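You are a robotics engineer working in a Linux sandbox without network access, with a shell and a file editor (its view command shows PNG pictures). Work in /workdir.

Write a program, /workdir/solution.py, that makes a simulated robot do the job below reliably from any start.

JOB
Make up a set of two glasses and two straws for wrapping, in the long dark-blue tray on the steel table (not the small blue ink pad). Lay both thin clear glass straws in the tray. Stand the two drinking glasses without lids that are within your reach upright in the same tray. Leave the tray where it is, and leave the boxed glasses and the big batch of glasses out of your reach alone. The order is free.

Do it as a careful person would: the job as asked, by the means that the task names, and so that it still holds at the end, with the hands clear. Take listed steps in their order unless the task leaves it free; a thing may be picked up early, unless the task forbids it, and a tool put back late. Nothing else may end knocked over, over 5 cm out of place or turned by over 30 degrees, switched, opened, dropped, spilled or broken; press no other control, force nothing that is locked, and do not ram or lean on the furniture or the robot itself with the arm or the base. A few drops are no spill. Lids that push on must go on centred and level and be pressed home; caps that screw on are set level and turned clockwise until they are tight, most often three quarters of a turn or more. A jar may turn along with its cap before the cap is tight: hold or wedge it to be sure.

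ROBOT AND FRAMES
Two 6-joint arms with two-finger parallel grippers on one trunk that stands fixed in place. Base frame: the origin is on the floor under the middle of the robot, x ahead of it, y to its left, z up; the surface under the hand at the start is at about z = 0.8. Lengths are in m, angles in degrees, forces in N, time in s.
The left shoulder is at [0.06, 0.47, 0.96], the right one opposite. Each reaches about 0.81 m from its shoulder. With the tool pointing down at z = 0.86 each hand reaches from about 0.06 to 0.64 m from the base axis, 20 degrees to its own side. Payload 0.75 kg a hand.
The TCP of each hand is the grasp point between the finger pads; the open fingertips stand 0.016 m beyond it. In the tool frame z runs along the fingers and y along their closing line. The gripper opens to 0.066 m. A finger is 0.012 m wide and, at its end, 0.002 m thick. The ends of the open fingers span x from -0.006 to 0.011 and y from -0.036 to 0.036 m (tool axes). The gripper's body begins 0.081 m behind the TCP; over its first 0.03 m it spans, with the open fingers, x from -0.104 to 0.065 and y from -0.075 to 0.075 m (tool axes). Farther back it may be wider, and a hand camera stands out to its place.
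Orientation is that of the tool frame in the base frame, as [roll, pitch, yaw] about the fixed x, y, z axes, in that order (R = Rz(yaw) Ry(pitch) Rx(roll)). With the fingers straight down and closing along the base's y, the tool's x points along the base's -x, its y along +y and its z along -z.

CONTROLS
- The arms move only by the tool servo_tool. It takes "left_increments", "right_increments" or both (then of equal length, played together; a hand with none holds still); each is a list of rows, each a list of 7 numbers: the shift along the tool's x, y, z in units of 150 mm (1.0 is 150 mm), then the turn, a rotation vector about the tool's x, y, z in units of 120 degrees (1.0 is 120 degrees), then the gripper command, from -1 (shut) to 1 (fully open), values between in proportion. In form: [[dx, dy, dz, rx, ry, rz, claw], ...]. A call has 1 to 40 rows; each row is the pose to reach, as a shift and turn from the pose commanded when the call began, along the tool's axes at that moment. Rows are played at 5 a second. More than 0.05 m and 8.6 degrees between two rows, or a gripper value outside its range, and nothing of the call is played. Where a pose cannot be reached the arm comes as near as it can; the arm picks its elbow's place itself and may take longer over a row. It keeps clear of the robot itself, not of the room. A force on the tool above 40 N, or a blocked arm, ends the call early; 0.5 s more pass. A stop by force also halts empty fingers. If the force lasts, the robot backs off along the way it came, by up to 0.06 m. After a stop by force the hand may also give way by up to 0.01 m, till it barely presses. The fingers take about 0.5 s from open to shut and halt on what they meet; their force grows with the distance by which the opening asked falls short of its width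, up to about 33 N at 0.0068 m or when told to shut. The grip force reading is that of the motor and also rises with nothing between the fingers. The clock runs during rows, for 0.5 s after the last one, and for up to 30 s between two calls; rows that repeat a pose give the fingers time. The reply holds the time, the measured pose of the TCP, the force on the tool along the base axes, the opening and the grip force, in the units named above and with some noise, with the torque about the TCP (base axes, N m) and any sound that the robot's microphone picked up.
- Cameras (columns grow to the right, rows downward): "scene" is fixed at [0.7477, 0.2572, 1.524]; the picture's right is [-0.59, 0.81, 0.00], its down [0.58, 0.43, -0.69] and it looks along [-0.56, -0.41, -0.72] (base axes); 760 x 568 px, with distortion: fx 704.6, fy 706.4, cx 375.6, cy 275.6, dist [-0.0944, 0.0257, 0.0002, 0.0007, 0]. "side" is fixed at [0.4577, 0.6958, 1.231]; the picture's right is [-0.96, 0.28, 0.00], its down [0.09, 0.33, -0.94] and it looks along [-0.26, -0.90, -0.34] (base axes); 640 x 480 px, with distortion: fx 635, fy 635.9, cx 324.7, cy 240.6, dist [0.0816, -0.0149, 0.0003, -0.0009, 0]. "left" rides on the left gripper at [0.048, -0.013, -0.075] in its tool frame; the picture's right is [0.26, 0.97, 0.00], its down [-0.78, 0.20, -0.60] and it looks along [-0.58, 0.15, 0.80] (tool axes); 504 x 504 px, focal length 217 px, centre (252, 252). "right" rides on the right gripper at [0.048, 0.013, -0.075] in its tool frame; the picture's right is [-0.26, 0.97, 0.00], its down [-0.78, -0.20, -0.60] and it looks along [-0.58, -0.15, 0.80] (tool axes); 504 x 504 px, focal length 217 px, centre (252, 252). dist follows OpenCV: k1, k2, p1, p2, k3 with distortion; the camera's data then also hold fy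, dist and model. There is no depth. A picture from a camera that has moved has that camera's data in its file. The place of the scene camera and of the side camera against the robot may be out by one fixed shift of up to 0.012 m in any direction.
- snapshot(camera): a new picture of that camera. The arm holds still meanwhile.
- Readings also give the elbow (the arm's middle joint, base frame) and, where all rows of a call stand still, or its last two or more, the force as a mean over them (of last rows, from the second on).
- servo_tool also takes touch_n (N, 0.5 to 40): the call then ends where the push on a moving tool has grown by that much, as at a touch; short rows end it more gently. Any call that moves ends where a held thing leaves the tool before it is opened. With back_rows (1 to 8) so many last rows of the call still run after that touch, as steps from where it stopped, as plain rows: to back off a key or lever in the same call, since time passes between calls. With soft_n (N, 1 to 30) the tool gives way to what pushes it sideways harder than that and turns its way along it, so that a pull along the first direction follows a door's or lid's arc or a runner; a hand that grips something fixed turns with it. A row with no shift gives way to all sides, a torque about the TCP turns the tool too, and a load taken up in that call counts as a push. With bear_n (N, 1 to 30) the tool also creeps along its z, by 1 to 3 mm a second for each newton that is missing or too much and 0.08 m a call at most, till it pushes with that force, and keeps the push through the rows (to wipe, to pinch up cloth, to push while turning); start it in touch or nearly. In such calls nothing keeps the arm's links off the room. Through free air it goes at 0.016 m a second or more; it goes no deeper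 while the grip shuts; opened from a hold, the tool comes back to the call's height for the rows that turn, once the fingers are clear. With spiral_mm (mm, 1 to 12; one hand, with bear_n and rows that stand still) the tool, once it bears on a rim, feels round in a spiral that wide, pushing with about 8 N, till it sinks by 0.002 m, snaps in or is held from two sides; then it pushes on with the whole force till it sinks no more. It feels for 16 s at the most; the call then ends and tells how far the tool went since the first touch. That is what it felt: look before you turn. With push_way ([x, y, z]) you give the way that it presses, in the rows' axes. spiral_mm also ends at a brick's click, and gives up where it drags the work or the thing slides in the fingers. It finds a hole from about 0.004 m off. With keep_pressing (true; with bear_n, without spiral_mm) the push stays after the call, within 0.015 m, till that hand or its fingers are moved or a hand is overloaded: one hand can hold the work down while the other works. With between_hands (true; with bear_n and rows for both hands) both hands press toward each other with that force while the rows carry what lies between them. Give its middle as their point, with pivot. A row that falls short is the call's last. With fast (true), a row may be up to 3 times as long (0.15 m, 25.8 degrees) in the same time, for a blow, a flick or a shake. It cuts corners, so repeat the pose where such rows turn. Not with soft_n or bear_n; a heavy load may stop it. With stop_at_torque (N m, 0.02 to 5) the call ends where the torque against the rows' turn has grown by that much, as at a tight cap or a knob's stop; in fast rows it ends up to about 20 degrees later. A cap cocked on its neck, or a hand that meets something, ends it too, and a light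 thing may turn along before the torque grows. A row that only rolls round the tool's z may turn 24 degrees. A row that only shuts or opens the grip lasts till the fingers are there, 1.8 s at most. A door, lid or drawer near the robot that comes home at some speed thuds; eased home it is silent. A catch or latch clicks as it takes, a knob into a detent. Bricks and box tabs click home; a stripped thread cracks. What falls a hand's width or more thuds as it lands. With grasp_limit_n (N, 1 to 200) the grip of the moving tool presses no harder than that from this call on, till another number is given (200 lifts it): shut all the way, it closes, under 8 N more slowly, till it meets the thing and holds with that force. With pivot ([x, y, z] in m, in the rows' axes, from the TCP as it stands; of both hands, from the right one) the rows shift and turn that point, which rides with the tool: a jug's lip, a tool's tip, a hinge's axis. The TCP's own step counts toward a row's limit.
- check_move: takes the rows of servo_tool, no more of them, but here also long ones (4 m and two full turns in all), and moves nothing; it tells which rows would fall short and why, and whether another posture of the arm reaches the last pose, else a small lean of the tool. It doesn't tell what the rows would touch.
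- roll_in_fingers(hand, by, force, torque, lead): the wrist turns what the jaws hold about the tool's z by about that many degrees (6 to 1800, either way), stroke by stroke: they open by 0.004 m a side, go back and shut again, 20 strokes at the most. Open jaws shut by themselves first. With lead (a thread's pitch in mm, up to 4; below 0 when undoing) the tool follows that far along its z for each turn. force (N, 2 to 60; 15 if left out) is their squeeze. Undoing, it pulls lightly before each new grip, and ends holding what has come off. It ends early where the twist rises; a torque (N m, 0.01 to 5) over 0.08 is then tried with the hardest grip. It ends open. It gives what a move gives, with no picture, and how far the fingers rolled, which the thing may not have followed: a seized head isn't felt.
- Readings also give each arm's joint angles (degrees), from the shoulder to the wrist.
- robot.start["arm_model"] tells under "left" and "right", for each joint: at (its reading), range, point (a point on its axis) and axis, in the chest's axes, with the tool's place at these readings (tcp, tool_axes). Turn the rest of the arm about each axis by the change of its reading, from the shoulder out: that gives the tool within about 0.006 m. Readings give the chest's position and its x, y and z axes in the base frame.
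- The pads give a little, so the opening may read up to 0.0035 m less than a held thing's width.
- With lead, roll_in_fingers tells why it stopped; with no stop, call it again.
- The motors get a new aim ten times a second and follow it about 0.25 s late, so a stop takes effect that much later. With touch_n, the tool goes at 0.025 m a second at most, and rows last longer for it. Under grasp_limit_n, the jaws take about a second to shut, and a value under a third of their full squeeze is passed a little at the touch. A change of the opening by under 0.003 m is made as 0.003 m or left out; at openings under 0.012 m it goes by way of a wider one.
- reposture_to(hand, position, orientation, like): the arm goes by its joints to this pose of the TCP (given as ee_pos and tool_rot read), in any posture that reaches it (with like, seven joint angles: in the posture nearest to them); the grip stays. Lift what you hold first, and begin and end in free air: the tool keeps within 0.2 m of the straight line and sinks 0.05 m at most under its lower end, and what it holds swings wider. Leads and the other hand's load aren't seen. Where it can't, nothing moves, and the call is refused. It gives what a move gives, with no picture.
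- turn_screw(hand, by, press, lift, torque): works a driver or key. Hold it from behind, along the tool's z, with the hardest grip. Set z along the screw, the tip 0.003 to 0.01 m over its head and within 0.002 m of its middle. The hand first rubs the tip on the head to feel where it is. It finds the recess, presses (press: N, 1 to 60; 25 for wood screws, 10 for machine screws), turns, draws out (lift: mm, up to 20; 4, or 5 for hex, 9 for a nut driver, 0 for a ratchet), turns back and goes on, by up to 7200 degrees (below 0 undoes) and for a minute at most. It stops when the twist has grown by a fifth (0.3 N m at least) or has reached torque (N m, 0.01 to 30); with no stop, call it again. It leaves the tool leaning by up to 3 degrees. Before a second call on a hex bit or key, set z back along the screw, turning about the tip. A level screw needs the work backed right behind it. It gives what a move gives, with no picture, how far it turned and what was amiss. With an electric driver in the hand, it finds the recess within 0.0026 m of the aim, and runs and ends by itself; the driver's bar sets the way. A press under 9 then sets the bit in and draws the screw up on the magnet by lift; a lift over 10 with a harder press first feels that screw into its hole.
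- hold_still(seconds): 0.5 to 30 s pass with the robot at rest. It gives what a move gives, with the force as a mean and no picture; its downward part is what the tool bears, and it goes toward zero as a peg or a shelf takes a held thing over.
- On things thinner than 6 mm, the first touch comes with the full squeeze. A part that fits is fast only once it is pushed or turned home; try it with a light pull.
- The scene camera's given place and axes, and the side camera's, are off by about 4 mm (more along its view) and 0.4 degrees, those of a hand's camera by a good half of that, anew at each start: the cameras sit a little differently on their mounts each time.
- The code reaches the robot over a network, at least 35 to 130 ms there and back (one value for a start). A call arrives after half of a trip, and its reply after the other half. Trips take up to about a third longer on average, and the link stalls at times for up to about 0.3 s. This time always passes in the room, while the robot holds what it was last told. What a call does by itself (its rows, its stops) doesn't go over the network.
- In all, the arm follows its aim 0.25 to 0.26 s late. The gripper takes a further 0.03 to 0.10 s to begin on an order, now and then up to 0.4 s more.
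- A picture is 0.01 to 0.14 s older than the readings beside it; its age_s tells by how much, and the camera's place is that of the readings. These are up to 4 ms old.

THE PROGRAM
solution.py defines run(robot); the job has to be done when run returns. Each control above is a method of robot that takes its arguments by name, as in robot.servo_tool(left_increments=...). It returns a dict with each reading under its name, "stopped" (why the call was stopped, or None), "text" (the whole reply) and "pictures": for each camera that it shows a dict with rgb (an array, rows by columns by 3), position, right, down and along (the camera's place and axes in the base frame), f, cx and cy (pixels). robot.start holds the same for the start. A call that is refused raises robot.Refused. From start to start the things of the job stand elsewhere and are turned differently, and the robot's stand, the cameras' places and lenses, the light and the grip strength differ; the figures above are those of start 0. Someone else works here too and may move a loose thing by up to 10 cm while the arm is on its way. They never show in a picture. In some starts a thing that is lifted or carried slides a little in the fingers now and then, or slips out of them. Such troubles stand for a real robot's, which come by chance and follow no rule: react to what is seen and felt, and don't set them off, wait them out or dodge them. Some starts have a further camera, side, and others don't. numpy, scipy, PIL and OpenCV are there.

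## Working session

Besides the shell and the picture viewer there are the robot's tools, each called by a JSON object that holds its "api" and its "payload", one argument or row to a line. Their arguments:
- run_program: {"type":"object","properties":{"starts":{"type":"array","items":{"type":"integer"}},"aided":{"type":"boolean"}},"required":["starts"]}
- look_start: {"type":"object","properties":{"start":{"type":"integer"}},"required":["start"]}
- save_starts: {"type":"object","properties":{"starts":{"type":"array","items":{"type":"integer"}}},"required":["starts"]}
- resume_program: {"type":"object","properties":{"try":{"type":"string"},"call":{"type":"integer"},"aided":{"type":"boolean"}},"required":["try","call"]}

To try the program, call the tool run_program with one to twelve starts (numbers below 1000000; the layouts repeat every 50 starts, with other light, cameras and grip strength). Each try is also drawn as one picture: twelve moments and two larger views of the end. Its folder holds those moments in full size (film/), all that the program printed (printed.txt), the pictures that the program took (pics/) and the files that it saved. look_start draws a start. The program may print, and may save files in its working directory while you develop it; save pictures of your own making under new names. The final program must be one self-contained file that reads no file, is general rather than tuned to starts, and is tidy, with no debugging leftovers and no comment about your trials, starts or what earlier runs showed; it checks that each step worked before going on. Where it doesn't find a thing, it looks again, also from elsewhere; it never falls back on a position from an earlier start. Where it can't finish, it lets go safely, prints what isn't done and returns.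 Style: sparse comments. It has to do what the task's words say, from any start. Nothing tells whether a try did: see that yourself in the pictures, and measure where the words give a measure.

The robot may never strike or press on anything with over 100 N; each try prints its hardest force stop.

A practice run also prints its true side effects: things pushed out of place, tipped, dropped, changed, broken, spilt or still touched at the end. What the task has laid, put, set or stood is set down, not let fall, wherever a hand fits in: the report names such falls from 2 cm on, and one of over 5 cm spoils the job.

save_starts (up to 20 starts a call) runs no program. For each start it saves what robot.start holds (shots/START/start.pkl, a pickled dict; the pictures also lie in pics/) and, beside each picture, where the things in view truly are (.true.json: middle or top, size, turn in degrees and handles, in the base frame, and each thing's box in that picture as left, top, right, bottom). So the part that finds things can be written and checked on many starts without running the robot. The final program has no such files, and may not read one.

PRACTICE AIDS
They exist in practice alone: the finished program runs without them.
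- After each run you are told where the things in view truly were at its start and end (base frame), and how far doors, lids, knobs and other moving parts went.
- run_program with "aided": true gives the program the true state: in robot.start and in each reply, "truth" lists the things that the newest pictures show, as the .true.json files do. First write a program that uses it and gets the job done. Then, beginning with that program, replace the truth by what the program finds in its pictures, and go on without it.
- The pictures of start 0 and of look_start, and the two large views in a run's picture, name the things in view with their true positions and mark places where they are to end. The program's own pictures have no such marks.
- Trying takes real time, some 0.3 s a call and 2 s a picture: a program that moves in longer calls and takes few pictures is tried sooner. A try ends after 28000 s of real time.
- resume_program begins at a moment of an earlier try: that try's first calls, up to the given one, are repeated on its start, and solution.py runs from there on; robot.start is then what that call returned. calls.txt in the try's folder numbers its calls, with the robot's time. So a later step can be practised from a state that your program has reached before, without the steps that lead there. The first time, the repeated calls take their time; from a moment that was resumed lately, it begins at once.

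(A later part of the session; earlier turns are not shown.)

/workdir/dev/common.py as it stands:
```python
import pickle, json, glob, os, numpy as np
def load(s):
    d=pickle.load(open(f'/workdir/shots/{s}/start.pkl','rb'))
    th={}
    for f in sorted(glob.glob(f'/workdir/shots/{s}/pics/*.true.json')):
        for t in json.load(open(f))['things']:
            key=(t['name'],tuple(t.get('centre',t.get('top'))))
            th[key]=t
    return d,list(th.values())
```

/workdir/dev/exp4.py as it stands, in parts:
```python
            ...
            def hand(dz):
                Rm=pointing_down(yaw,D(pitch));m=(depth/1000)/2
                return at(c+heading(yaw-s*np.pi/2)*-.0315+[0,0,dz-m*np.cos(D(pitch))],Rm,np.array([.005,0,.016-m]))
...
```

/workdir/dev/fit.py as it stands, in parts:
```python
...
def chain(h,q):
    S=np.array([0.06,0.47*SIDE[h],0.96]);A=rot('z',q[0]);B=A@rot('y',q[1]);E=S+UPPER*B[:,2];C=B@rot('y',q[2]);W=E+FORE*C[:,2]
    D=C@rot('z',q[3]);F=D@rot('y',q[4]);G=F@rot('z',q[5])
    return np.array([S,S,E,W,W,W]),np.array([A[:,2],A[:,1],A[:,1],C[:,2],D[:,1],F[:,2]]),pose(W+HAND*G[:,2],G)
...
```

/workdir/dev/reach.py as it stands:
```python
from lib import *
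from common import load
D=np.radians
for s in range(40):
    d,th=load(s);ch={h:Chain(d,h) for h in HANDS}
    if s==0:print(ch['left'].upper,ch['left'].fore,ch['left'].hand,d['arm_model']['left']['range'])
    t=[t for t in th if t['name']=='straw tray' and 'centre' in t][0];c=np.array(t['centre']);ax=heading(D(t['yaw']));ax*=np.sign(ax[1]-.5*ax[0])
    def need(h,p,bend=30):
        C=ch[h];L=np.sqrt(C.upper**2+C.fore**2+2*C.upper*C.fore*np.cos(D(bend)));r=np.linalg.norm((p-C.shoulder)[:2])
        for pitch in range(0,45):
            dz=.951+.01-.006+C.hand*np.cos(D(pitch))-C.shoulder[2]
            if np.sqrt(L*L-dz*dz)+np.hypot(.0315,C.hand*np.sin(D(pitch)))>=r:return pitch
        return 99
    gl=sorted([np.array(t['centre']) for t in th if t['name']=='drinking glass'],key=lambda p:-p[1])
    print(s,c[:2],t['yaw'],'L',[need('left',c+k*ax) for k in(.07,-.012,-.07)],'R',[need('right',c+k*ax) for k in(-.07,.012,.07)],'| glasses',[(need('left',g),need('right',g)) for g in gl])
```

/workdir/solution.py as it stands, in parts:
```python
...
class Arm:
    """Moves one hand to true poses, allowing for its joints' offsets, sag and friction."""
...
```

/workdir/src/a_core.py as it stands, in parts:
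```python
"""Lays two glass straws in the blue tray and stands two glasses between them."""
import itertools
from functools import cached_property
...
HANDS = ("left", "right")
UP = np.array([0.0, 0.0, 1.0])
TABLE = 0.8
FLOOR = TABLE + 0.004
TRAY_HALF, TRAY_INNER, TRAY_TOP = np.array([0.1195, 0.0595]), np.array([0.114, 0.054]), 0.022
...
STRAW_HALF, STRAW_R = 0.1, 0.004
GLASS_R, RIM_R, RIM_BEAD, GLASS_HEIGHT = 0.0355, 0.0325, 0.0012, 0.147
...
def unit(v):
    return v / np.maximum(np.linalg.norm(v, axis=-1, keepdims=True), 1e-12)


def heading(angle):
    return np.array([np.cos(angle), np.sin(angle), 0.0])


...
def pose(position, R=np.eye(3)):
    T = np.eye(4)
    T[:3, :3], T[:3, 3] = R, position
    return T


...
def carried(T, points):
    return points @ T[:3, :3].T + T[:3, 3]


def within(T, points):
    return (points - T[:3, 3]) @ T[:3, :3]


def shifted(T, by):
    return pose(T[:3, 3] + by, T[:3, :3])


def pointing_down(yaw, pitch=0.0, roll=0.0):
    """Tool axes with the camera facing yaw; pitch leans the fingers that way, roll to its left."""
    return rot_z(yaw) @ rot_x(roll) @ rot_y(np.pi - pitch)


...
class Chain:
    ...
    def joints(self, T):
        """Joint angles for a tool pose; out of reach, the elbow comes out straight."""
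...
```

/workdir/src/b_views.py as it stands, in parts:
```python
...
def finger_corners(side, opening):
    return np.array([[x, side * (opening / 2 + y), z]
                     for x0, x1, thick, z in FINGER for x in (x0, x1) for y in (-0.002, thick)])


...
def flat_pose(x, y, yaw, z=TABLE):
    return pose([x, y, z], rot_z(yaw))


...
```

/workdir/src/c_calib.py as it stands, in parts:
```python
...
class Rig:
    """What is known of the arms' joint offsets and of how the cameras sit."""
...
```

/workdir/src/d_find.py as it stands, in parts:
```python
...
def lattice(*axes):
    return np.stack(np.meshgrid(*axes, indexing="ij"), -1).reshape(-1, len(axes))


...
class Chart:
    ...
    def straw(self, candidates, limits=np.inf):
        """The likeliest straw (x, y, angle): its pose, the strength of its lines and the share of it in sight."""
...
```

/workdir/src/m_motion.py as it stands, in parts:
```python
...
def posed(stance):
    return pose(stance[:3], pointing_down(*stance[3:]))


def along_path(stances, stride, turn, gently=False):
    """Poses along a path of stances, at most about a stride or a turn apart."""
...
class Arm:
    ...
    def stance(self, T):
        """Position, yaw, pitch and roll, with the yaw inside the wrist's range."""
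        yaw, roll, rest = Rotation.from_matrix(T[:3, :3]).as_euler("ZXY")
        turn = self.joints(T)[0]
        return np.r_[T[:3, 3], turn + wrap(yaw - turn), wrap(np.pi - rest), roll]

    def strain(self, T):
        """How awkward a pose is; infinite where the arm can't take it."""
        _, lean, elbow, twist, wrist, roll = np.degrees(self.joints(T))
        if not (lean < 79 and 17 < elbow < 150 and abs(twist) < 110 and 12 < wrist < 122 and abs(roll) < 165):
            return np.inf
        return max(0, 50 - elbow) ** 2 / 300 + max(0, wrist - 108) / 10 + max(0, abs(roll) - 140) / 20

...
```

```bash
cd /workdir/dev; ls lay0.png lay1.png; python reach.py | cut -c1-150
```

```text
lay0.png
lay1.png
0.30583616529115715 0.30002289912605 0.19971374514539553 [[-175.0, 175.0], [-104.0, 70.0], [0.0, 0.0], [2.0, 178.0], [-175.0, 175.0], [-105.0, 126.0],
0 [ 0.43 -0.11] -91.0 L [22, 42, 99] R [0, 0, 0] | glasses [(0, 37), (38, 0)]
1 [0.47 0.03] -90.0 L [0, 14, 27] R [8, 28, 42] | glasses [(0, 99), (29, 0)]
2 [0.44 0.09] -82.0 L [0, 0, 6] R [19, 37, 99] | glasses [(0, 99), (39, 0)]
3 [0.46 0.07] 107.0 L [0, 0, 19] R [22, 36, 99] | glasses [(0, 99), (0, 0)]
4 [0.47 0.01] 89.0 L [0, 18, 32] R [0, 23, 36] | glasses [(0, 99), (30, 0)]
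5 [0.48 0.03] -99.0 L [0, 16, 27] R [8, 29, 99] | glasses [(0, 99), (9, 0)]
6 [0.49 0.13] -80.0 L [0, 0, 12] R [37, 99, 99] | glasses [(0, 99), (0, 0)]
7 [0.48 0.01] 90.0 L [0, 23, 36] R [5, 25, 38] | glasses [(0, 39), (99, 0)]
8 [0.44 0.02] -90.0 L [0, 11, 25] R [0, 19, 33] | glasses [(0, 26), (41, 0)]
9 [0.49 0.04] 82.0 L [0, 16, 27] R [13, 34, 99] | glasses [(0, 99), (38, 0)]
10 [0.47 0.07] 6.0 L [0, 0, 16] R [99, 31, 20] | glasses [(0, 99), (99, 0)]
11 [0.45 0.04] -76.0 L [0, 6, 23] R [11, 26, 38] | glasses [(0, 99), (18, 0)]
12 [ 0.46 -0.02] 85.0 L [3, 23, 36] R [0, 15, 29] | glasses [(0, 28), (99, 0)]
13 [0.47 0.12] -92.0 L [0, 0, 8] R [29, 99, 99] | glasses [(0, 99), (31, 0)]
14 [0.48 0.03] 89.0 L [0, 17, 30] R [10, 29, 43] | glasses [(0, 99), (27, 0)]
15 [0.5  0.07] -97.0 L [0, 13, 24] R [23, 43, 99] | glasses [(0, 99), (27, 0)]
16 [ 0.45 -0.05] 106.0 L [5, 30, 99] R [0, 0, 16] | glasses [(0, 99), (18, 0)]
17 [0.5  0.09] -180.0 L [0, 5, 21] R [99, 42, 32] | glasses [(0, 99), (99, 0)]
18 [0.42 0.03] -90.0 L [0, 0, 18] R [0, 19, 33] | glasses [(0, 99), (99, 0)]
19 [0.46 0.13] -10.0 L [0, 0, 5] R [99, 99, 39] | glasses [(0, 99), (0, 0)]
20 [ 0.51 -0.03] -108.0 L [24, 35, 99] R [0, 23, 39] | glasses [(0, 99), (28, 0)]
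21 [ 0.45 -0.03] -87.0 L [0, 25, 40] R [0, 10, 23] | glasses [(0, 35), (99, 0)]
22 [0.42 0.03] -90.0 L [0, 0, 18] R [0, 19, 33] | glasses [(0, 99), (43, 0)]
23 [ 0.47 -0.05] 79.0 L [16, 31, 43] R [0, 10, 25] | glasses [(0, 99), (25, 0)]
24 [0.52 0.12] 177.0 L [0, 5, 22] R [99, 99, 43] | glasses [(0, 99), (34, 0)]
25 [0.51 0.12] -81.0 L [0, 0, 18] R [40, 99, 99] | glasses [(0, 99), (39, 0)]
26 [0.47 0.03] -90.0 L [0, 14, 27] R [8, 28, 42] | glasses [(0, 99), (99, 0)]
27 [0.45 0.09] 90.0 L [0, 0, 7] R [18, 38, 99] | glasses [(0, 99), (39, 0)]
28 [ 0.41 -0.04] -90.0 L [0, 18, 33] R [0, 0, 14] | glasses [(0, 99), (99, 0)]
29 [0.4  0.03] 97.0 L [0, 0, 18] R [0, 14, 27] | glasses [(0, 99), (99, 0)]
30 [0.43 0.08] -91.0 L [0, 0, 4] R [12, 33, 99] | glasses [(0, 99), (99, 0)]
31 [0.53 0.07] 97.0 L [0, 20, 33] R [32, 99, 99] | glasses [(0, 99), (22, 0)]
32 [0.42 0.03] -90.0 L [0, 0, 18] R [0, 19, 33] | glasses [(0, 99), (36, 0)]
33 [0.48 0.11] 73.0 L [0, 0, 0] R [26, 99, 99] | glasses [(0, 99), (28, 0)]
34 [0.42 0.03] -90.0 L [0, 0, 18] R [0, 19, 33] | glasses [(0, 44), (38, 0)]
35 [0.51 0.03] 110.0 L [0, 24, 39] R [24, 34, 43] | glasses [(0, 99), (35, 0)]
36 [0.46 0.13] 138.0 L [0, 0, 7] R [99, 99, 99] | glasses [(0, 40), (40, 0)]
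37 [0.42 0.08] -90.0 L [0, 0, 3] R [11, 31, 99] | glasses [(0, 99), (32, 0)]
38 [ 0.48 -0.01] 81.0 L [10, 26, 37] R [0, 20, 34] | glasses [(0, 99), (31, 0)]
39 [0.52 0.07] -106.0 L [0, 14, 23] R [25, 99, 99] | glasses [(0, 99), (21, 0)]
```

View /workdir/dev/lay0.png

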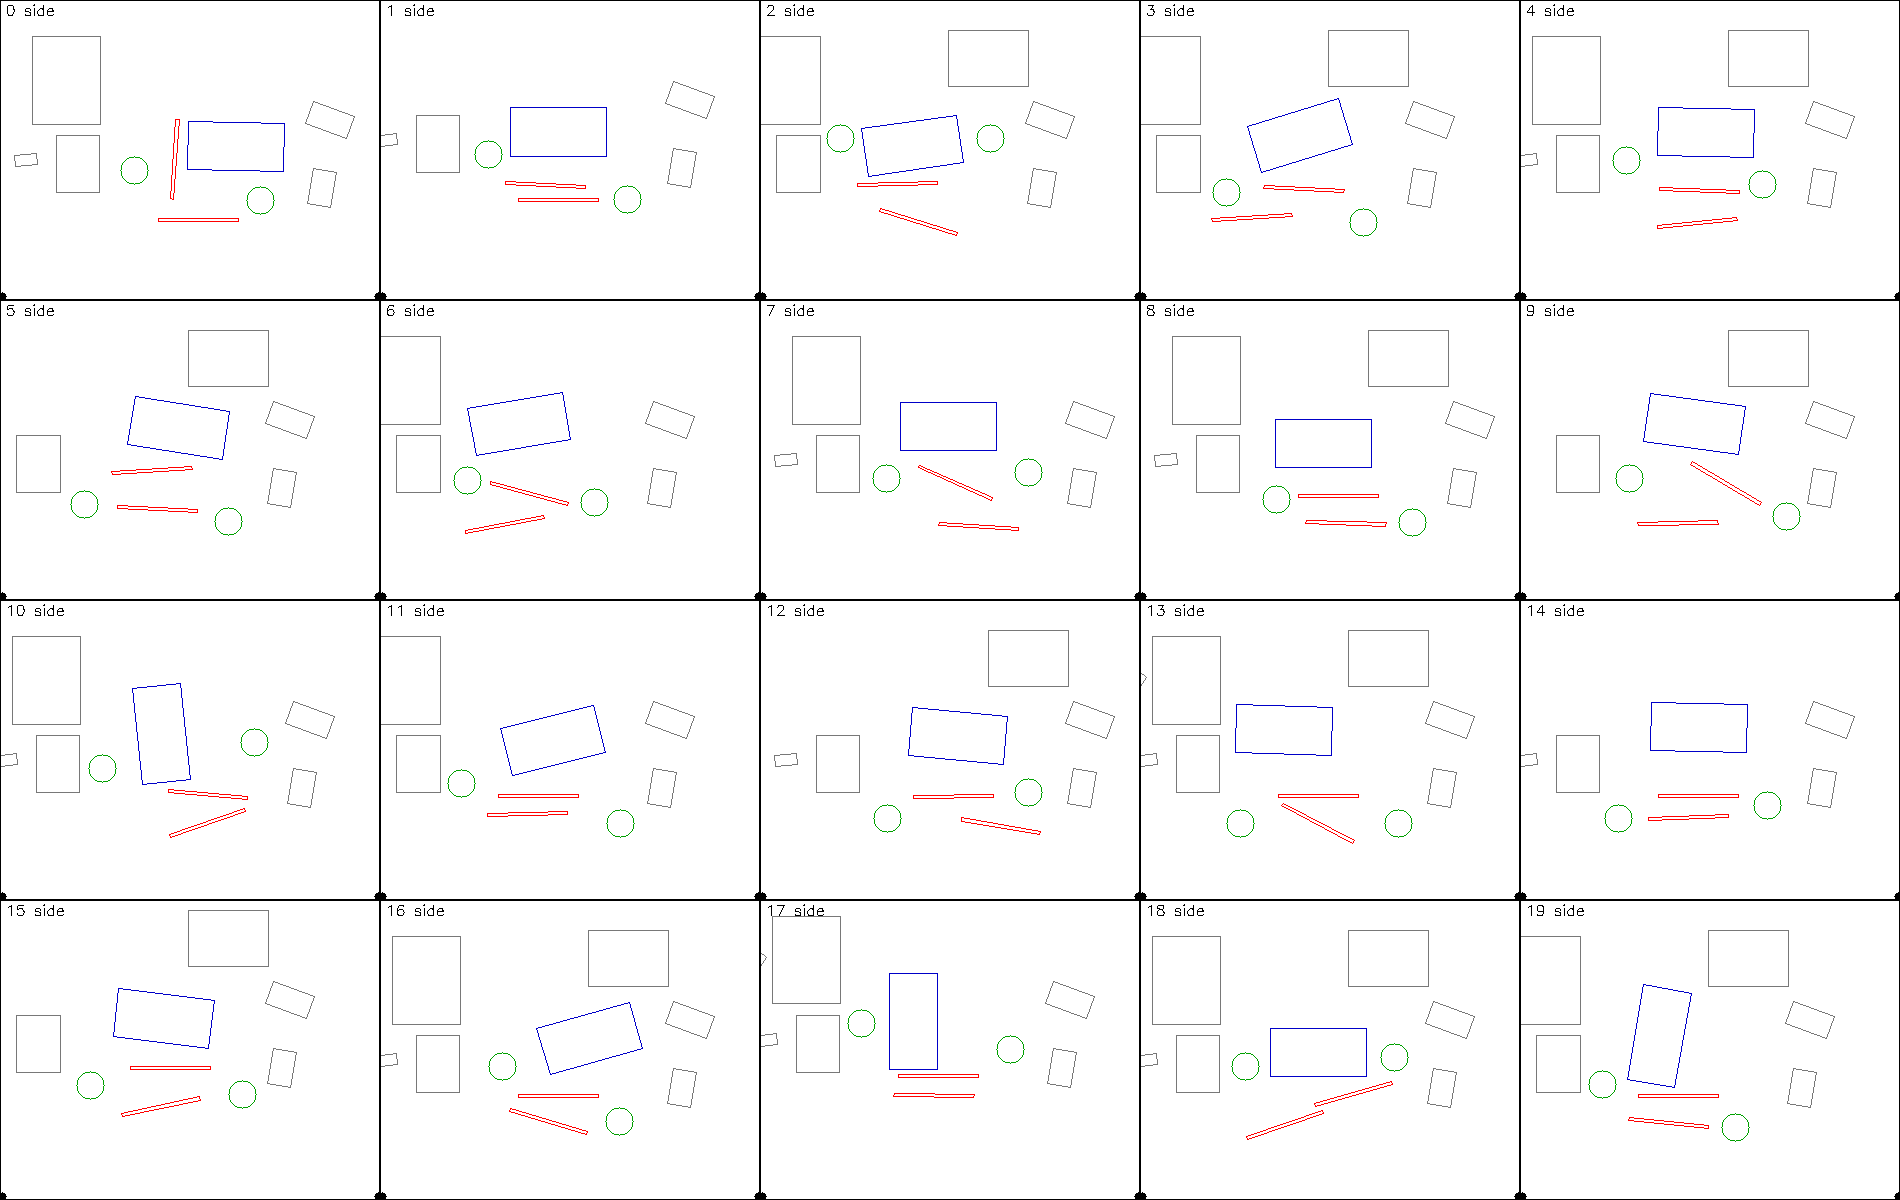

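View /workdir/dev/lay1.png

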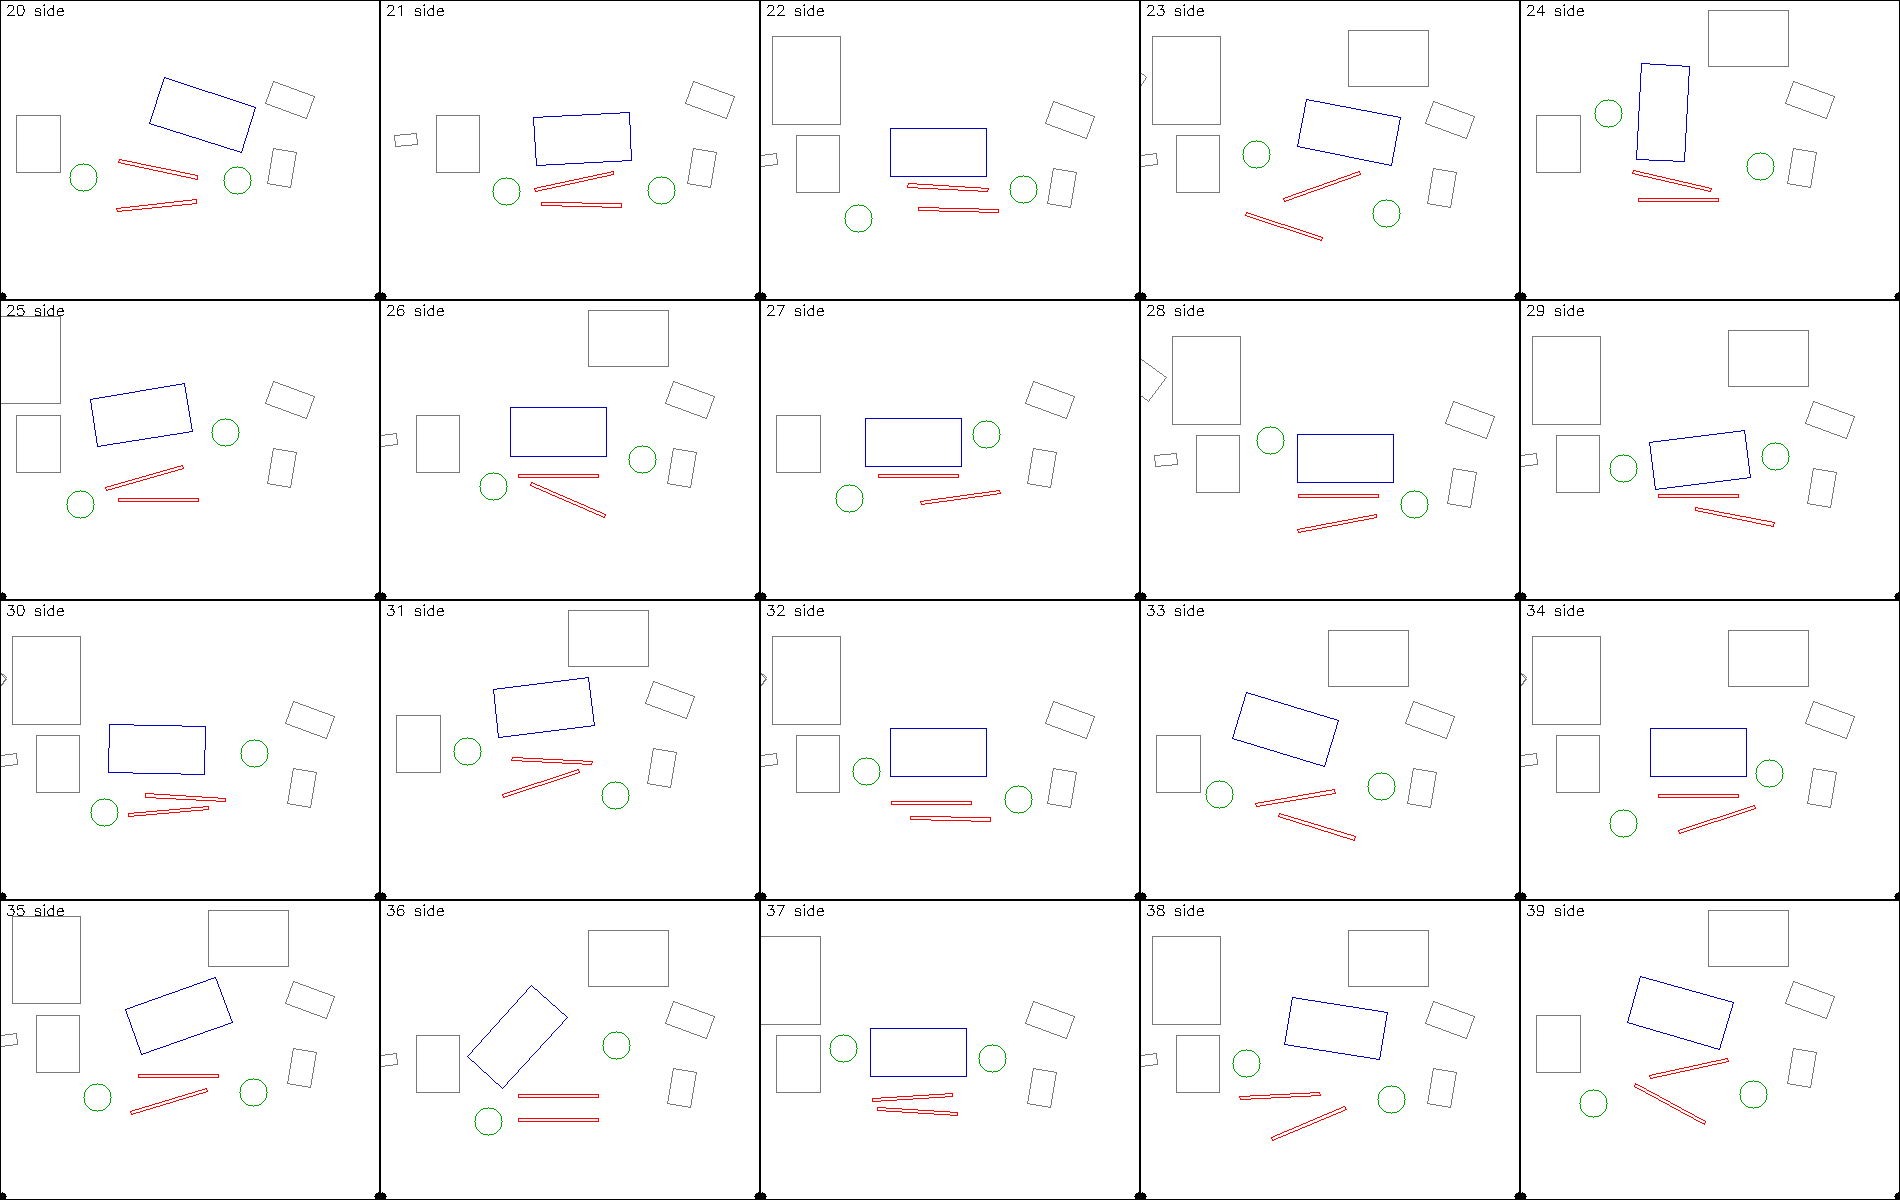

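```bash
cd /workdir/src; cat > p_plan.py <<'E'
# ---------------------------------------------------------------- planning

TIP = np.array([0.005, 0.0, 0.016])
BODY = lattice(np.linspace(-0.104, 0.07, 8), np.linspace(-0.075, 0.075, 7), (-0.075, -0.13))
CRUISE, STRAW_LIFT, GLASS_LIFT = 1.0, 0.034, 0.032
STRAW_LANE, LANE_ROLL = 0.044, np.radians(22)
PINCH_R, PINCH_DEPTH, PINCH_APERTURE = 0.0315, 0.022, 0.03
SLOTS = np.linspace(-0.068, 0.068, 11)
TOO_RISKY = 25

StrawPlan = namedtuple("StrawPlan", "cost arm straw along pitch roll aperture lane facing")
GlassPlan = namedtuple("GlassPlan", "cost arm rim spot pitch yaw spot_yaw")


class Block:
    """An upright obstacle. Coming within its margin costs, touching it costs its weight."""

    def __init__(self, frame, half, radius, top, margin, weight):
        self.frame, self.half, self.radius, self.top, self.margin, self.weight = frame, half, radius, top, margin, weight

    def distance(self, points):
        out = np.abs(within(self.frame, points)[..., :2]) - self.half
        aside = np.linalg.norm(np.maximum(out, 0), axis=-1) + np.minimum(out.max(-1), 0) - self.radius
        above = points[..., 2] - self.top
        return np.hypot(np.maximum(aside, 0), np.maximum(above, 0)) + np.minimum(np.maximum(aside, above), 0)

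    def cost(self, points):
        return self.weight * np.maximum(1 - self.distance(points).min(-1) / self.margin, 0) ** 2


# The robot's own stand, and the sides of the table where other equipment is kept.
SURROUNDINGS = [Block(pose([-0.33, 0, 0]), (0.5, 1), 0, 0.88, 0.02, 25),
                Block(pose([0.62, -0.45, 0]), (0.1, 0.2), 0.04, 1.1, 0.05, 1.5),
                Block(pose([0.42, -0.45, 0]), (0.1, 0.25), 0.01, 0.84, 0.02, 0.5),
                Block(pose([0.45, 0.6, 0]), (0.1, 0.22), 0.01, 0.88, 0.02, 1.5)]


def glass_block(rim):
    return Block(pose(rim), (0, 0), GLASS_R, rim[2], 0.02, 30)


def straw_block(straw):
    return Block(straw, (STRAW_HALF, 0), STRAW_R, straw[2, 3] + STRAW_R, 0.007, 4)


def tray_block(tray):
    return Block(tray, TRAY_HALF, 0, TABLE + TRAY_TOP, 0.004, 1)


def hand_points(aperture):
    levels = np.array([finger_corners(side, aperture).reshape(3, 4, 3) for side in (-1, 1)])
    shares = np.linspace(0, 1, 5)[:, None, None, None, None]
    return np.r_[BODY, (levels[:, :-1] * (1 - shares) + levels[:, 1:] * shares).reshape(-1, 3)]


def straw_points(straw):
    return carried(straw, lattice(np.linspace(-0.11, 0.11, 15), (-STRAW_R, STRAW_R), (-STRAW_R,)))


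def glass_points(rim):
    return rim + np.array([GLASS_R * heading(a) - h * UP for a in np.arange(16) * np.pi / 8 for h in (0, GLASS_HEIGHT)])


def risks(arm, poses, points, blocks):
    """For each pose, its strain plus how near the forearm and the points on the tool come to the blocks."""
    T = np.array(poses)
    wrist = T[:, :3, 3] - arm.chain.hand * T[:, :3, 2]
    back = unit((arm.chain.shoulder - wrist) * [1, 1, 0]) + 0.2 * UP
    forearm = wrist[:, None] + np.linspace(0, 0.15, 4)[:, None] * back[:, None] - 0.035 * UP
    world = np.concatenate([points @ T[:, :3, :3].transpose(0, 2, 1) + T[:, None, :3, 3], forearm], 1)
    return np.array([arm.strain(one) for one in T]) + sum(block.cost(world) for block in blocks)


def overhead(arm, T):
    """The pose at cruising height above another, drawn in as far as the arm needs."""
    inward = unit((arm.chain.shoulder - T[:3, 3]) * [1, 1, 0])
    options = [shifted(T, max(CRUISE - T[2, 3], 0) * UP + pull * inward) for pull in np.arange(0, 0.16, 0.01)]
    return next((o for o in options if arm.strain(o) < max(arm.strain(T), 0.5) + 0.5), options[-1])


def route(arm, start, goal, points, blocks, level):
    """A clear way, over the top or else level: its worst risk and its poses."""
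    first, last = arm.stance(start), arm.stance(goal)
    if level:
        vias = np.array([first + (last - first) * share for share in (1 / 3, 2 / 3)])
    else:
        vias = np.array([arm.stance(overhead(arm, T)) for T in (start, goal)])
    floor = risks(arm, [start, goal], points, blocks).max()

    def rate(vias):
        path = along_path([first, *vias, last], 0.012, np.radians(5))
        values = risks(arm, path, points, blocks)
        return values.max() + 0.02 * values.sum() + 0.03 * len(path), values.max()

    random, (cost, worst) = np.random.default_rng(0), rate(vias)
    spread = np.array([0.05, 0.05, 0, 0.4, 0, 0] if level else [0.03, 0.03, 0.02, 0.2, 0.1, 0])
    for _ in range(150):
        if worst < floor + 0.6:
            break
        trial = vias + random.normal(size=(random.integers(1, 3), 6)) * spread * random.uniform(0.2, 1.5)
        rating = rate(trial)
        if rating[0] < cost:
            vias, (cost, worst) = trial, rating
    return worst, [posed(via) for via in vias] + [goal]


def reaching(point, R, depth):
    """The tool's pose with a point between the fingers, that deep behind their tips."""
    return pose(point - R @ (TIP - depth * UP), R)


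def straw_grip(straw, along, pitch, roll):
    """The camera faces along the straw's x axis."""
    R = pointing_down(np.arctan2(straw[1, 0], straw[0, 0]), pitch, roll)
    return reaching(carried(straw, np.array([along, 0, 0])), R, STRAW_R - 0.006 * np.sin(abs(pitch)))


def lane_pose(tray, lane, facing):
    return tray @ flat_pose(0, lane * STRAW_LANE, np.pi * (facing < 0), FLOOR + STRAW_R - TABLE)


def lane_grip(tray, lane, facing, along, pitch):
    """The fingers lean toward the wall, so that the straw gets close to it."""
    return straw_grip(lane_pose(tray, lane, facing), along, pitch, lane * facing * LANE_ROLL)


def plan_straw(arms, tray, straw, lane, blocks):
    """The best way to take a straw to one side of the tray, or None."""
    plans = []
    rim = [] if in_tray(tray, straw[:3, 3]) else [tray_block(tray)]
    for arm, along, pitch in itertools.product(arms, (-0.05, -0.03, 0, 0.03), np.radians([0, 10, 20, 30])):
        options = list(itertools.product((straw, straw @ flat_pose(0, 0, np.pi, 0)), np.radians([0, -12, 12, -22, 22])))
        picks = []
        for aperture, extra in ((0.032, 0), (0.02, 1)):
            costs = risks(arm, [straw_grip(s, along, pitch, roll) for s, roll in options], hand_points(aperture), blocks + rim)
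            picks += [(cost + extra + 14 * roll ** 2, s, roll, aperture) for cost, (s, roll) in zip(costs, options)]
        picks.sort(key=lambda pick: pick[0])
        for facing in (-1, 1):
            lay = lane_grip(tray, lane, facing, along, pitch)
            base = risks(arm, [lay, shifted(lay, STRAW_LIFT * UP)], hand_points(0.014), blocks).max()
            base += 60 * (along + 0.05) + 12 * (pitch - np.radians(12)) ** 2
            for cost, s, roll, aperture in picks[:6]:
                turn = abs(arm.stance(lay)[3] - arm.stance(straw_grip(s, along, pitch, roll))[3])
                plans.append(StrawPlan(base + cost + 0.5 * turn ** 2, arm, s, along, pitch, roll, aperture, lane, facing))
    best = None
    for plan in sorted(plans, key=lambda p: p.cost)[:12]:
        if plan.cost < (best.cost if best else TOO_RISKY):
            grip = straw_grip(plan.straw, plan.along, plan.pitch, plan.roll)
            points = np.r_[hand_points(0.008), within(grip, straw_points(plan.straw))]
            ends = [shifted(T, STRAW_LIFT * UP) for T in (grip, lane_grip(tray, lane, plan.facing, plan.along, plan.pitch))]
            cost = plan.cost + route(plan.arm, *ends, points, blocks, level=True)[0] / 2
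            best = plan._replace(cost=cost) if cost < (best.cost if best else TOO_RISKY) else best
    return best


def in_tray(tray, point):
    return bool((np.abs(within(tray, point)[:2]) < TRAY_INNER).all())


def glass_grip(arm, rim, yaw, pitch):
    """One finger inside the rim and one outside, with the glass on the arm's own side of the hand."""
    R = pointing_down(yaw, pitch)
    return reaching(rim - arm.side * PINCH_R * R[:, 1] - PINCH_DEPTH / 2 * np.cos(pitch) * UP, R, PINCH_DEPTH / 2)


GLASS_PITCHES = np.radians([10, 15, 20, 25, 30])


def glass_grips(arms, rim, blocks):
    """For each arm and pitch, the least risk of working a glass at that place, and the yaw for it."""
    grips = {}
    for arm, pitch in itertools.product(arms, GLASS_PITCHES):
        away = rim - arm.chain.shoulder
        turns = np.radians(np.arange(-75, 76, 15))
        yaws = np.arctan2(away[1], away[0]) + turns
        poses = [shifted(glass_grip(arm, rim, yaw, pitch), z * UP) for z in (0, GLASS_LIFT) for yaw in yaws]
        costs = risks(arm, poses, hand_points(PINCH_APERTURE), blocks).reshape(2, -1).max(0) + 0.2 * turns ** 2
        grips[arm, pitch] = costs.min(), yaws[costs.argmin()]
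    return grips


def plan_transfer(rim, picks, spot, places):
    plans = [GlassPlan(picks[key][0] + places[key][0] + 25 * (key[1] - GLASS_PITCHES[0]) ** 2 + 2,
                       key[0], rim, spot, key[1], picks[key][1], places[key][1]) for key in picks]
    return min(plans, key=lambda plan: plan.cost)


def slot_rim(tray, slot, aside=0.0):
    return carried(tray, np.array([slot, aside, FLOOR + GLASS_HEIGHT - TABLE]))


def plan_glasses(arms, tray, loose, standing, spots, blocks):
    """The first move of the best way to bring the loose glasses into the tray, by way of a spot if need be."""
    blocks = blocks + [glass_block(rim) for rim in standing]
    slots = [slot_rim(tray, slot) for slot in SLOTS]
    at_slots = [glass_grips(arms, rim, blocks) for rim in slots]
    at_spots = [glass_grips(arms, rim, blocks) for rim in spots]
    onward = [[plan_transfer(spot, picks, slot, places).cost for spot, picks in zip(spots, at_spots)]
              for slot, places in zip(slots, at_slots)]
    moves = []
    for k, rim in enumerate(loose):
        picks = glass_grips(arms, rim, blocks + [glass_block(other) for other in loose[:k] + loose[k + 1:]])
        relays = [plan_transfer(rim, picks, spot, places) for spot, places in zip(spots, at_spots)]
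        moves.append([min([plan_transfer(rim, picks, slot, places)]
                          + [relay._replace(cost=relay.cost + rest) for relay, rest in zip(relays, rests)],
                          key=lambda plan: plan.cost) for slot, places, rests in zip(slots, at_slots, onward)])

    def cost(choice):
        rims = standing + [slots[k] for k in choice]
        crowding = sum(glass_block(a).cost(glass_points(b)) for a, b in itertools.combinations(rims, 2))
        return crowding + sum(ways[k].cost + (SLOTS[k] / SLOTS[-1]) ** 6 for ways, k in zip(moves, choice))

    choice = min(itertools.product(range(len(slots)), repeat=len(loose)), key=cost)
    return cost(choice), [(ways[k], SLOTS[k]) for ways, k in zip(moves, choice)]
E
sed -i 's/^import itertools$/import itertools\nfrom collections import namedtuple/' a_core.py
cd ../dev; cat > t_plan.py <<'E'
from lib import *
from common import load
import time
D=np.radians
class Fake:
    def __init__(s,d):s.start=d
def layout(s):
    d,th=load(s);rig=Rig(d);arms=[Arm(Fake(d),rig,h) for h in HANDS]
    N=lambda n:[t for t in th if t['name']==n and 'centre' in t]
    t=N('straw tray')[0];tray=flat_pose(*t['centre'][:2],D(t['yaw']))
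    straws=[flat_pose(*t['centre'][:2],D(t['yaw']),TABLE+STRAW_R) for t in N('glass straw')]
    gl=[np.r_[t['centre'][:2],TABLE+GLASS_HEIGHT] for t in N('drinking glass')]
    b=N('spray bottle')[0];bottle=Block(flat_pose(*b['centre'][:2],D(b['yaw'])),np.array(b['size'][:2])/2,0,1.07,.02,1)
    return arms,tray,straws,gl,bottle,(.21 if b['centre'][0]<.52 else .26)
if __name__=='__main__':
  for s in map(int,sys.argv[2:]) if sys.argv[2:] else range(40):
    arms,tray,straws,gl,bottle,front=layout(s);t0=time.time();o=''
    if sys.argv[1]=='s':
        P={(i,l):plan_straw(arms,tray,straws[i],l,SURROUNDINGS+[glass_block(g) for g in gl]+[straw_block(straws[1-i])]) for i in(0,1) for l in(-1,1)}
        l=min((-1,1),key=lambda l:sum(p.cost if p else 99 for p in(P[0,l],P[1,-l])))
        for p in(P[0,l],P[1,-l]):
            if not p:o+=' | none';continue
            T=straw_grip(p.straw,p.along,p.pitch,p.roll);L=lane_grip(tray,p.lane,p.facing,p.along,p.pitch);H=hand_points(p.aperture)
            dg=[min(glass_block(g).distance(carried(X,H)).min() for g in gl)*1000 for X in(T,L)]
            o+=f" | {p.cost:4.1f} {p.arm.hand[0]} a{p.along*1000:3.0f} p{np.degrees(p.pitch):2.0f} r{np.degrees(p.roll):3.0f} ap{p.aperture*1000:.0f} yaw{np.degrees(p.arm.stance(T)[3]):4.0f}>{np.degrees(p.arm.stance(L)[3]):4.0f} el{np.degrees(p.arm.joints(T)[2]):3.0f},{np.degrees(p.arm.joints(L)[2]):3.0f} g{dg[0]:3.0f},{dg[1]:3.0f}"
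    else:
        spots=[p for p in lattice(np.arange(front+.06,.42,.035),np.arange(-.1,.12,.035),[TABLE+GLASS_HEIGHT]) if tray_block(tray).distance(p*[1,1,0])>GLASS_R+.02 and all(np.linalg.norm(p-g)>.095 for g in gl)]
        c,M=plan_glasses(arms,tray,gl,[],spots,SURROUNDINGS);o=f' {c:.1f} n{len(spots)}'
        for p,slot in M:
            T=[glass_grip(p.arm,r,y,p.pitch) for r,y in((p.rim,p.yaw),(p.spot,p.spot_yaw))]
            o+=f" | {p.cost:4.1f} {p.arm.hand[0]} slot{slot*1000:4.0f} {'direct' if in_tray(tray,p.spot) else p.spot[:2]} p{np.degrees(p.pitch):2.0f} el{[int(np.degrees(p.arm.joints(shifted(X,GLASS_LIFT*UP))[2])) for X in T]} b{min(bottle.distance(carried(X,BODY)).min() for X in T)*1000:.0f}"
    print(s,o,round(time.time()-t0,1))
E
(python t_plan.py s > s.txt &) ; python t_plan.py g; sleep 5; cat s.txt
```

```text
0  6.4 n11 |  4.1 l slot -54 [0.27 0.01] p10 el[76, 59] b268 |  2.0 r slot  41 direct p10 el[95, 66] b97 0.7
1  5.8 n5 |  2.3 l slot -41 direct p15 el[85, 45] b218 |  3.3 r slot  54 direct p20 el[98, 38] b112 0.5
2  6.5 n16 |  2.0 l slot -54 direct p10 el[80, 66] b204 |  4.2 r slot  41 [ 0.27 -0.03] p10 el[48, 67] b46 0.8
3  5.4 n15 |  2.0 l slot  54 direct p10 el[104, 57] b180 |  3.0 l slot -41 direct p20 el[49, 41] b131 0.8
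4  5.5 n16 |  2.3 l slot  54 direct p15 el[88, 44] b212 |  2.7 r slot -54 direct p15 el[85, 38] b87 0.8
5  6.1 n15 |  2.6 l slot -41 direct p15 el[113, 40] b163 |  3.3 r slot  54 direct p20 el[95, 38] b48 0.8
6  5.0 n15 |  2.0 l slot -54 direct p10 el[99, 59] b228 |  2.6 l slot  41 direct p15 el[43, 42] b167 0.8
7  6.3 n18 |  2.8 l slot  54 direct p15 el[88, 37] b251 |  3.0 r slot -54 direct p20 el[96, 41] b107 0.9
8  4.8 n9 |  2.2 l slot -41 direct p10 el[87, 43] b254 |  2.3 r slot  54 direct p15 el[110, 45] b148 0.6
9  6.9 n20 |  2.6 l slot  41 direct p15 el[95, 40] b215 |  4.1 r slot -54 direct p25 el[114, 39] b102 1.0
10  7.4 n14 |  2.0 l slot -54 direct p10 el[89, 49] b191 |  5.1 r slot  41 [ 0.27 -0.03] p10 el[66, 67] b46 0.8
11  5.8 n13 |  2.0 l slot -41 direct p10 el[102, 49] b167 |  3.5 r slot  54 direct p20 el[101, 35] b64 0.8
12  5.5 n17 |  2.9 l slot  54 direct p20 el[105, 43] b223 |  2.3 r slot -41 direct p15 el[99, 46] b129 0.9
13  6.6 n23 |  2.0 l slot -54 direct p10 el[109, 58] b266 |  4.3 r slot  41 [ 0.27 -0.03] p10 el[101, 67] b205 1.0
14  6.3 n16 |  2.5 l slot  41 direct p15 el[112, 41] b211 |  3.5 r slot -54 direct p20 el[99, 35] b96 0.8
15  8.7 n11 |  2.4 l slot -41 direct p15 el[104, 44] b202 |  6.0 r slot  54 direct p30 el[103, 32] b94 0.7
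16  5.6 n11 |  3.1 l slot  54 direct p20 el[89, 40] b167 |  2.1 r slot -41 direct p10 el[91, 43] b63 0.7
17  7.8 n10 |  2.0 l slot  54 direct p10 el[63, 48] b216 |  5.5 r slot -41 [ 0.32 -0.03] p10 el[67, 59] b98 0.7
18  4.6 n8 |  2.0 l slot -41 direct p10 el[86, 48] b190 |  2.3 r slot  54 direct p15 el[79, 44] b70 0.6
19  4.5 n17 |  2.0 l slot -54 direct p10 el[102, 69] b205 |  2.2 l slot  41 direct p15 el[48, 49] b179 0.8
20  9.2 n13 |  6.0 l slot -54 direct p30 el[115, 33] b130 |  2.7 r slot  54 direct p15 el[81, 40] b53 0.7
21  5.4 n5 |  2.9 l slot -54 direct p20 el[98, 43] b244 |  2.2 r slot  41 direct p10 el[99, 44] b137 0.5
22  4.6 n7 |  2.0 l slot -41 direct p10 el[109, 49] b190 |  2.3 r slot  54 direct p15 el[96, 44] b114 0.6
23  6.7 n17 |  4.3 l slot  54 direct p25 el[91, 37] b158 |  2.1 r slot -41 direct p10 el[93, 44] b66 0.9
24  7.9 n9 |  2.0 l slot  54 direct p10 el[62, 50] b184 |  5.6 r slot -41 [ 0.32 -0.03] p10 el[71, 59] b115 0.6
25  7.5 n19 |  2.0 l slot -54 direct p10 el[110, 51] b224 |  5.2 r slot  41 [ 0.32 -0.03] p10 el[43, 59] b72 0.9
26  5.9 n6 |  2.3 l slot -41 direct p15 el[96, 45] b218 |  3.3 r slot  54 direct p20 el[88, 38] b90 0.6
27  6.6 n8 |  2.0 l slot  54 direct p10 el[105, 61] b213 |  4.3 r slot -41 [0.32 0.01] p10 el[46, 48] b73 0.7
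28  4.6 n7 |  2.3 l slot -54 direct p15 el[68, 46] b230 |  2.0 r slot  41 direct p10 el[102, 55] b160 0.6
29  4.5 n7 |  2.0 l slot  41 direct p10 el[88, 53] b202 |  2.2 r slot -54 direct p10 el[74, 44] b68 0.6
30  6.2 n15 |  2.0 l slot -41 direct p10 el[105, 61] b230 |  3.9 r slot  54 direct p20 el[82, 31] b64 0.8
31  9.0 n13 |  2.3 l slot  68 direct p15 el[90, 45] b195 |  5.7 l slot -27 direct p30 el[42, 38] b141 0.8
32  4.6 n6 |  2.0 l slot -41 direct p10 el[89, 49] b190 |  2.3 r slot  54 direct p15 el[98, 46] b119 0.6
33  6.5 n14 |  2.2 l slot -41 direct p15 el[110, 47] b154 |  4.0 r slot  54 [0.27 0.01] p10 el[81, 56] b118 0.8
34  4.6 n7 |  2.0 l slot -41 direct p10 el[108, 48] b190 |  2.3 r slot  54 direct p15 el[84, 46] b109 0.6
35  8.8 n14 |  2.5 l slot  54 direct p15 el[106, 42] b233 |  5.8 r slot -54 direct p30 el[106, 34] b95 0.8
36  6.5 n24 |  2.2 l slot -41 direct p10 el[106, 43] b231 |  4.0 r slot  54 [0.27 0.01] p10 el[57, 56] b82 1.1
37  5.9 n9 |  2.0 l slot -41 direct p10 el[85, 62] b185 |  3.6 r slot  54 direct p20 el[74, 34] b77 0.7
38  6.2 n18 |  3.3 l slot  54 direct p20 el[94, 37] b194 |  2.3 r slot -54 direct p15 el[95, 44] b71 0.9
39  7.9 n10 |  2.5 l slot -54 direct p15 el[115, 40] b206 |  5.1 l slot  41 direct p25 el[33, 38] b144 0.7
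```

```bash
cd /workdir/dev; sleep 45; cat s.txt
```

```text
(no output)
```

```bash
cd /workdir/dev; pgrep -fa t_plan; sleep 60; cat s.txt
```

```text
0  |  6.5 r a  0 p10 r-12 ap32 yaw -90> -91 el 55, 43 g 30, 21 |  5.2 r a-50 p10 r 22 ap32 yaw  -4> -91 el 67, 47 g 30, 21 7.4
1  |  3.8 l a-30 p10 r  0 ap32 yaw -90> -90 el 84, 30 g 33, 22 |  0.9 r a-50 p10 r  0 ap32 yaw  87>  90 el 58, 43 g 32, 66 2.1
2  |  1.2 l a-50 p 0 r-12 ap32 yaw-107> -82 el 88, 61 g102, 25 |  2.1 l a-50 p 0 r  0 ap32 yaw  91>  98 el 76, 49 g 55, 44 1.2
3  |  2.6 r a-50 p30 r  0 ap32 yaw  94> 107 el 48, 37 g 26,133 |  0.1 l a-50 p10 r  0 ap32 yaw -93> -73 el 91, 64 g 21, 46 7.1
4  |  1.4 l a-50 p 0 r-12 ap32 yaw -84> -91 el 84, 45 g 50, 49 |  4.7 l a-50 p10 r 12 ap32 yaw -92> -91 el 91, 29 g 16, 26 5.6
5  |  0.7 l a-50 p 0 r  0 ap32 yaw -93> -99 el 94, 47 g 32,131 |  1.4 r a-50 p30 r  0 ap32 yaw  94>  81 el 60, 52 g 31, 80 1.1
6  | 11.4 l a-30 p 0 r  0 ap32 yaw 101> 100 el102, 50 g 17, 46 |  2.7 l a-30 p 0 r  0 ap32 yaw-105> -80 el 88, 46 g 27, 31 10.9
7  |  0.8 l a-50 p10 r-12 ap32 yaw -94> -90 el 63, 50 g 51, 24 |  8.2 r a  0 p30 r-12 ap32 yaw  66>  90 el 89, 30 g 16, 44 2.1
8  |  1.6 l a-50 p 0 r-12 ap32 yaw -92> -90 el 61, 55 g 25, 25 |  4.4 r a-50 p10 r 22 ap32 yaw  90>  90 el 70, 33 g 28, 64 3.0
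9  |  2.3 r a-50 p10 r 12 ap32 yaw  91>  82 el 61, 34 g 44, 96 |  1.6 l a-50 p20 r  0 ap32 yaw-121> -98 el 56, 36 g 30, 32 1.2
10  |  3.1 r a-50 p30 r  0 ap32 yaw 109>   6 el106, 45 g 41, 40 |  2.2 l a-50 p10 r 12 ap32 yaw -95>   6 el 74, 71 g 73, 42 1.0
11  |  0.6 r a-50 p20 r  0 ap32 yaw  92> 104 el 67, 50 g 36,130 |  0.3 l a-50 p10 r  0 ap32 yaw -90> -76 el 97, 58 g 18, 75 1.1
12  |  2.4 l a-50 p30 r-12 ap32 yaw-100> -95 el 64, 47 g 17, 90 |  0.5 r a-50 p 0 r  0 ap32 yaw  91>  85 el 72, 51 g 37, 49 1.2
13  |  1.3 l a-50 p 0 r-12 ap32 yaw-118> -92 el 73, 49 g 31,121 |  0.6 l a-50 p10 r  0 ap32 yaw -90> -92 el 87, 78 g 20,124 1.1
14  |  1.3 l a-50 p 0 r-12 ap32 yaw -88> -91 el 86, 46 g 24,127 |  2.4 l a-30 p20 r  0 ap32 yaw -90> -91 el 91, 38 g 22,124 1.0
15  |  3.1 l a-30 p20 r  0 ap32 yaw -90> -97 el 82, 34 g 24, 70 |  2.0 l a-30 p 0 r  0 ap32 yaw -78> -97 el 88, 45 g 31, 93 1.0
16  |  6.3 r a-50 p 0 r 22 ap32 yaw  73> 106 el 61, 28 g 18,103 |  1.9 r a-30 p 0 r  0 ap32 yaw  90> 106 el 54, 56 g 24,105 7.6
17  |  1.5 l a-50 p20 r  0 ap32 yaw -91>   0 el 96, 61 g 70, 23 |  3.8 l a-50 p 0 r  0 ap32 yaw  90>  -0 el 38, 61 g 31, 17 1.0
18  |  1.1 r a-50 p10 r  0 ap32 yaw 109>  90 el 51, 57 g 61, 17 |  1.0 l a-50 p 0 r  0 ap32 yaw -74> -90 el 52, 44 g 30, 31 1.2
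19  |  3.5 l a-30 p 0 r-12 ap32 yaw -96> -10 el 93, 72 g 45, 26 |  4.3 l a-30 p 0 r 12 ap32 yaw  90> -10 el 65, 59 g 18, 25 1.1
20  |  6.4 r a  0 p20 r  0 ap32 yaw  96>  72 el 54, 28 g 61, 19 |  2.4 r a-50 p10 r  0 ap32 yaw  78>  72 el 45, 53 g 25, 18 18.2
21  |  0.4 r a-50 p10 r  0 ap32 yaw  89>  93 el 90, 43 g 25, 44 |  0.1 r a-50 p10 r  0 ap32 yaw 102>  93 el 73, 66 g 34, 46 1.0
22  |  0.0 l a-50 p10 r  0 ap32 yaw -91> -90 el 79, 56 g 75, 70 |  0.8 l a-50 p10 r 12 ap32 yaw -93> -90 el 85, 74 g 46, 74 1.0
23  |  0.8 l a-50 p20 r  0 ap32 yaw-108>-101 el115, 43 g 41, 27 |  2.1 r a-50 p10 r 12 ap32 yaw 110>  79 el 49, 52 g 26, 61 1.4
24  |  1.2 l a-50 p10 r  0 ap32 yaw -90>  -3 el 99, 55 g110, 24 |  1.6 l a-50 p10 r  0 ap32 yaw-103>  -3 el 90, 71 g 41, 20 1.0
25  |  0.1 l a-50 p10 r  0 ap32 yaw -90> -81 el 99, 53 g 20, 88 |  0.5 l a-50 p 0 r  0 ap32 yaw -74> -81 el 91, 63 g 21,100 1.0
26  |  3.9 l a-30 p10 r  0 ap32 yaw-113> -90 el 72, 30 g 31, 37 |  0.4 r a-50 p10 r  0 ap32 yaw  90>  90 el 63, 43 g 37, 37 1.3
27  |  0.0 l a-50 p10 r  0 ap32 yaw -82> -90 el 75, 63 g 50, 27 |  1.5 l a-50 p 0 r 12 ap32 yaw -90> -90 el 89, 73 g 21, 41 1.1
28  |  0.9 r a-50 p10 r 12 ap32 yaw 101>  90 el 83, 78 g 25, 19 |  0.5 r a-50 p 0 r  0 ap32 yaw  90>  90 el 75, 52 g 41, 32 1.0
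29  |  0.4 l a-50 p10 r  0 ap32 yaw-101> -83 el 68, 64 g 61, 18 |  0.6 r a-50 p 0 r  0 ap32 yaw  90>  97 el 61, 52 g 46, 37 1.0
30  |  2.3 r a-50 p20 r  0 ap20 yaw  95>  89 el 80, 51 g 48, 48 |  0.0 l a-50 p10 r  0 ap32 yaw -93> -91 el 82, 66 g 25, 38 1.4
31  |  0.0 l a-50 p10 r  0 ap32 yaw -93> -83 el 73, 54 g 39, 29 |  2.9 l a-30 p20 r  0 ap32 yaw -72> -83 el 98, 35 g 23, 28 1.1
32  |  1.6 l a-50 p 0 r-12 ap32 yaw -91> -90 el 71, 45 g 64, 30 |  0.0 r a-50 p10 r  0 ap32 yaw  90>  90 el 70, 57 g 43, 40 1.0
33  |  0.8 l a-50 p10 r-12 ap32 yaw-107>-107 el 86, 46 g 61, 83 |  0.6 l a-50 p 0 r  0 ap32 yaw -80>-107 el 93, 68 g 35, 88 1.0
34  |  1.2 l a-50 p 0 r-12 ap32 yaw -72> -90 el 73, 64 g 66, 85 |  0.8 l a-50 p 0 r  0 ap32 yaw -90> -90 el 78, 45 g 37, 85 1.0
35  |  2.0 l a-50 p 0 r  0 ap32 yaw -73> -70 el 87, 36 g 19,116 |  1.5 l a-50 p10 r  0 ap32 yaw -90> -70 el 78, 35 g 27, 99 1.0
36  |  1.5 l a-50 p 0 r-12 ap32 yaw -90> -42 el 81, 75 g 23, 54 |  1.0 l a-50 p 0 r  0 ap32 yaw -90> -42 el 78, 76 g 24, 54 1.2
37  |  2.0 l a-50 p 0 r  0 ap32 yaw  86>  90 el 74, 52 g 58, 35 |  2.2 l a-50 p 0 r-12 ap20 yaw -86> -90 el 87, 59 g 23, 37 0.9
38  |  0.2 r a-50 p10 r  0 ap32 yaw 113>  81 el 69, 57 g 38, 49 |  0.8 r a-50 p20 r  0 ap32 yaw  93>  81 el 53, 51 g 24, 32 1.5
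39  |  0.7 l a-50 p 0 r  0 ap32 yaw-119>-106 el 92, 46 g 20,150 |  3.7 l a-50 p30 r  0 ap32 yaw -78>-106 el 99, 30 g 37,145 1.0
```

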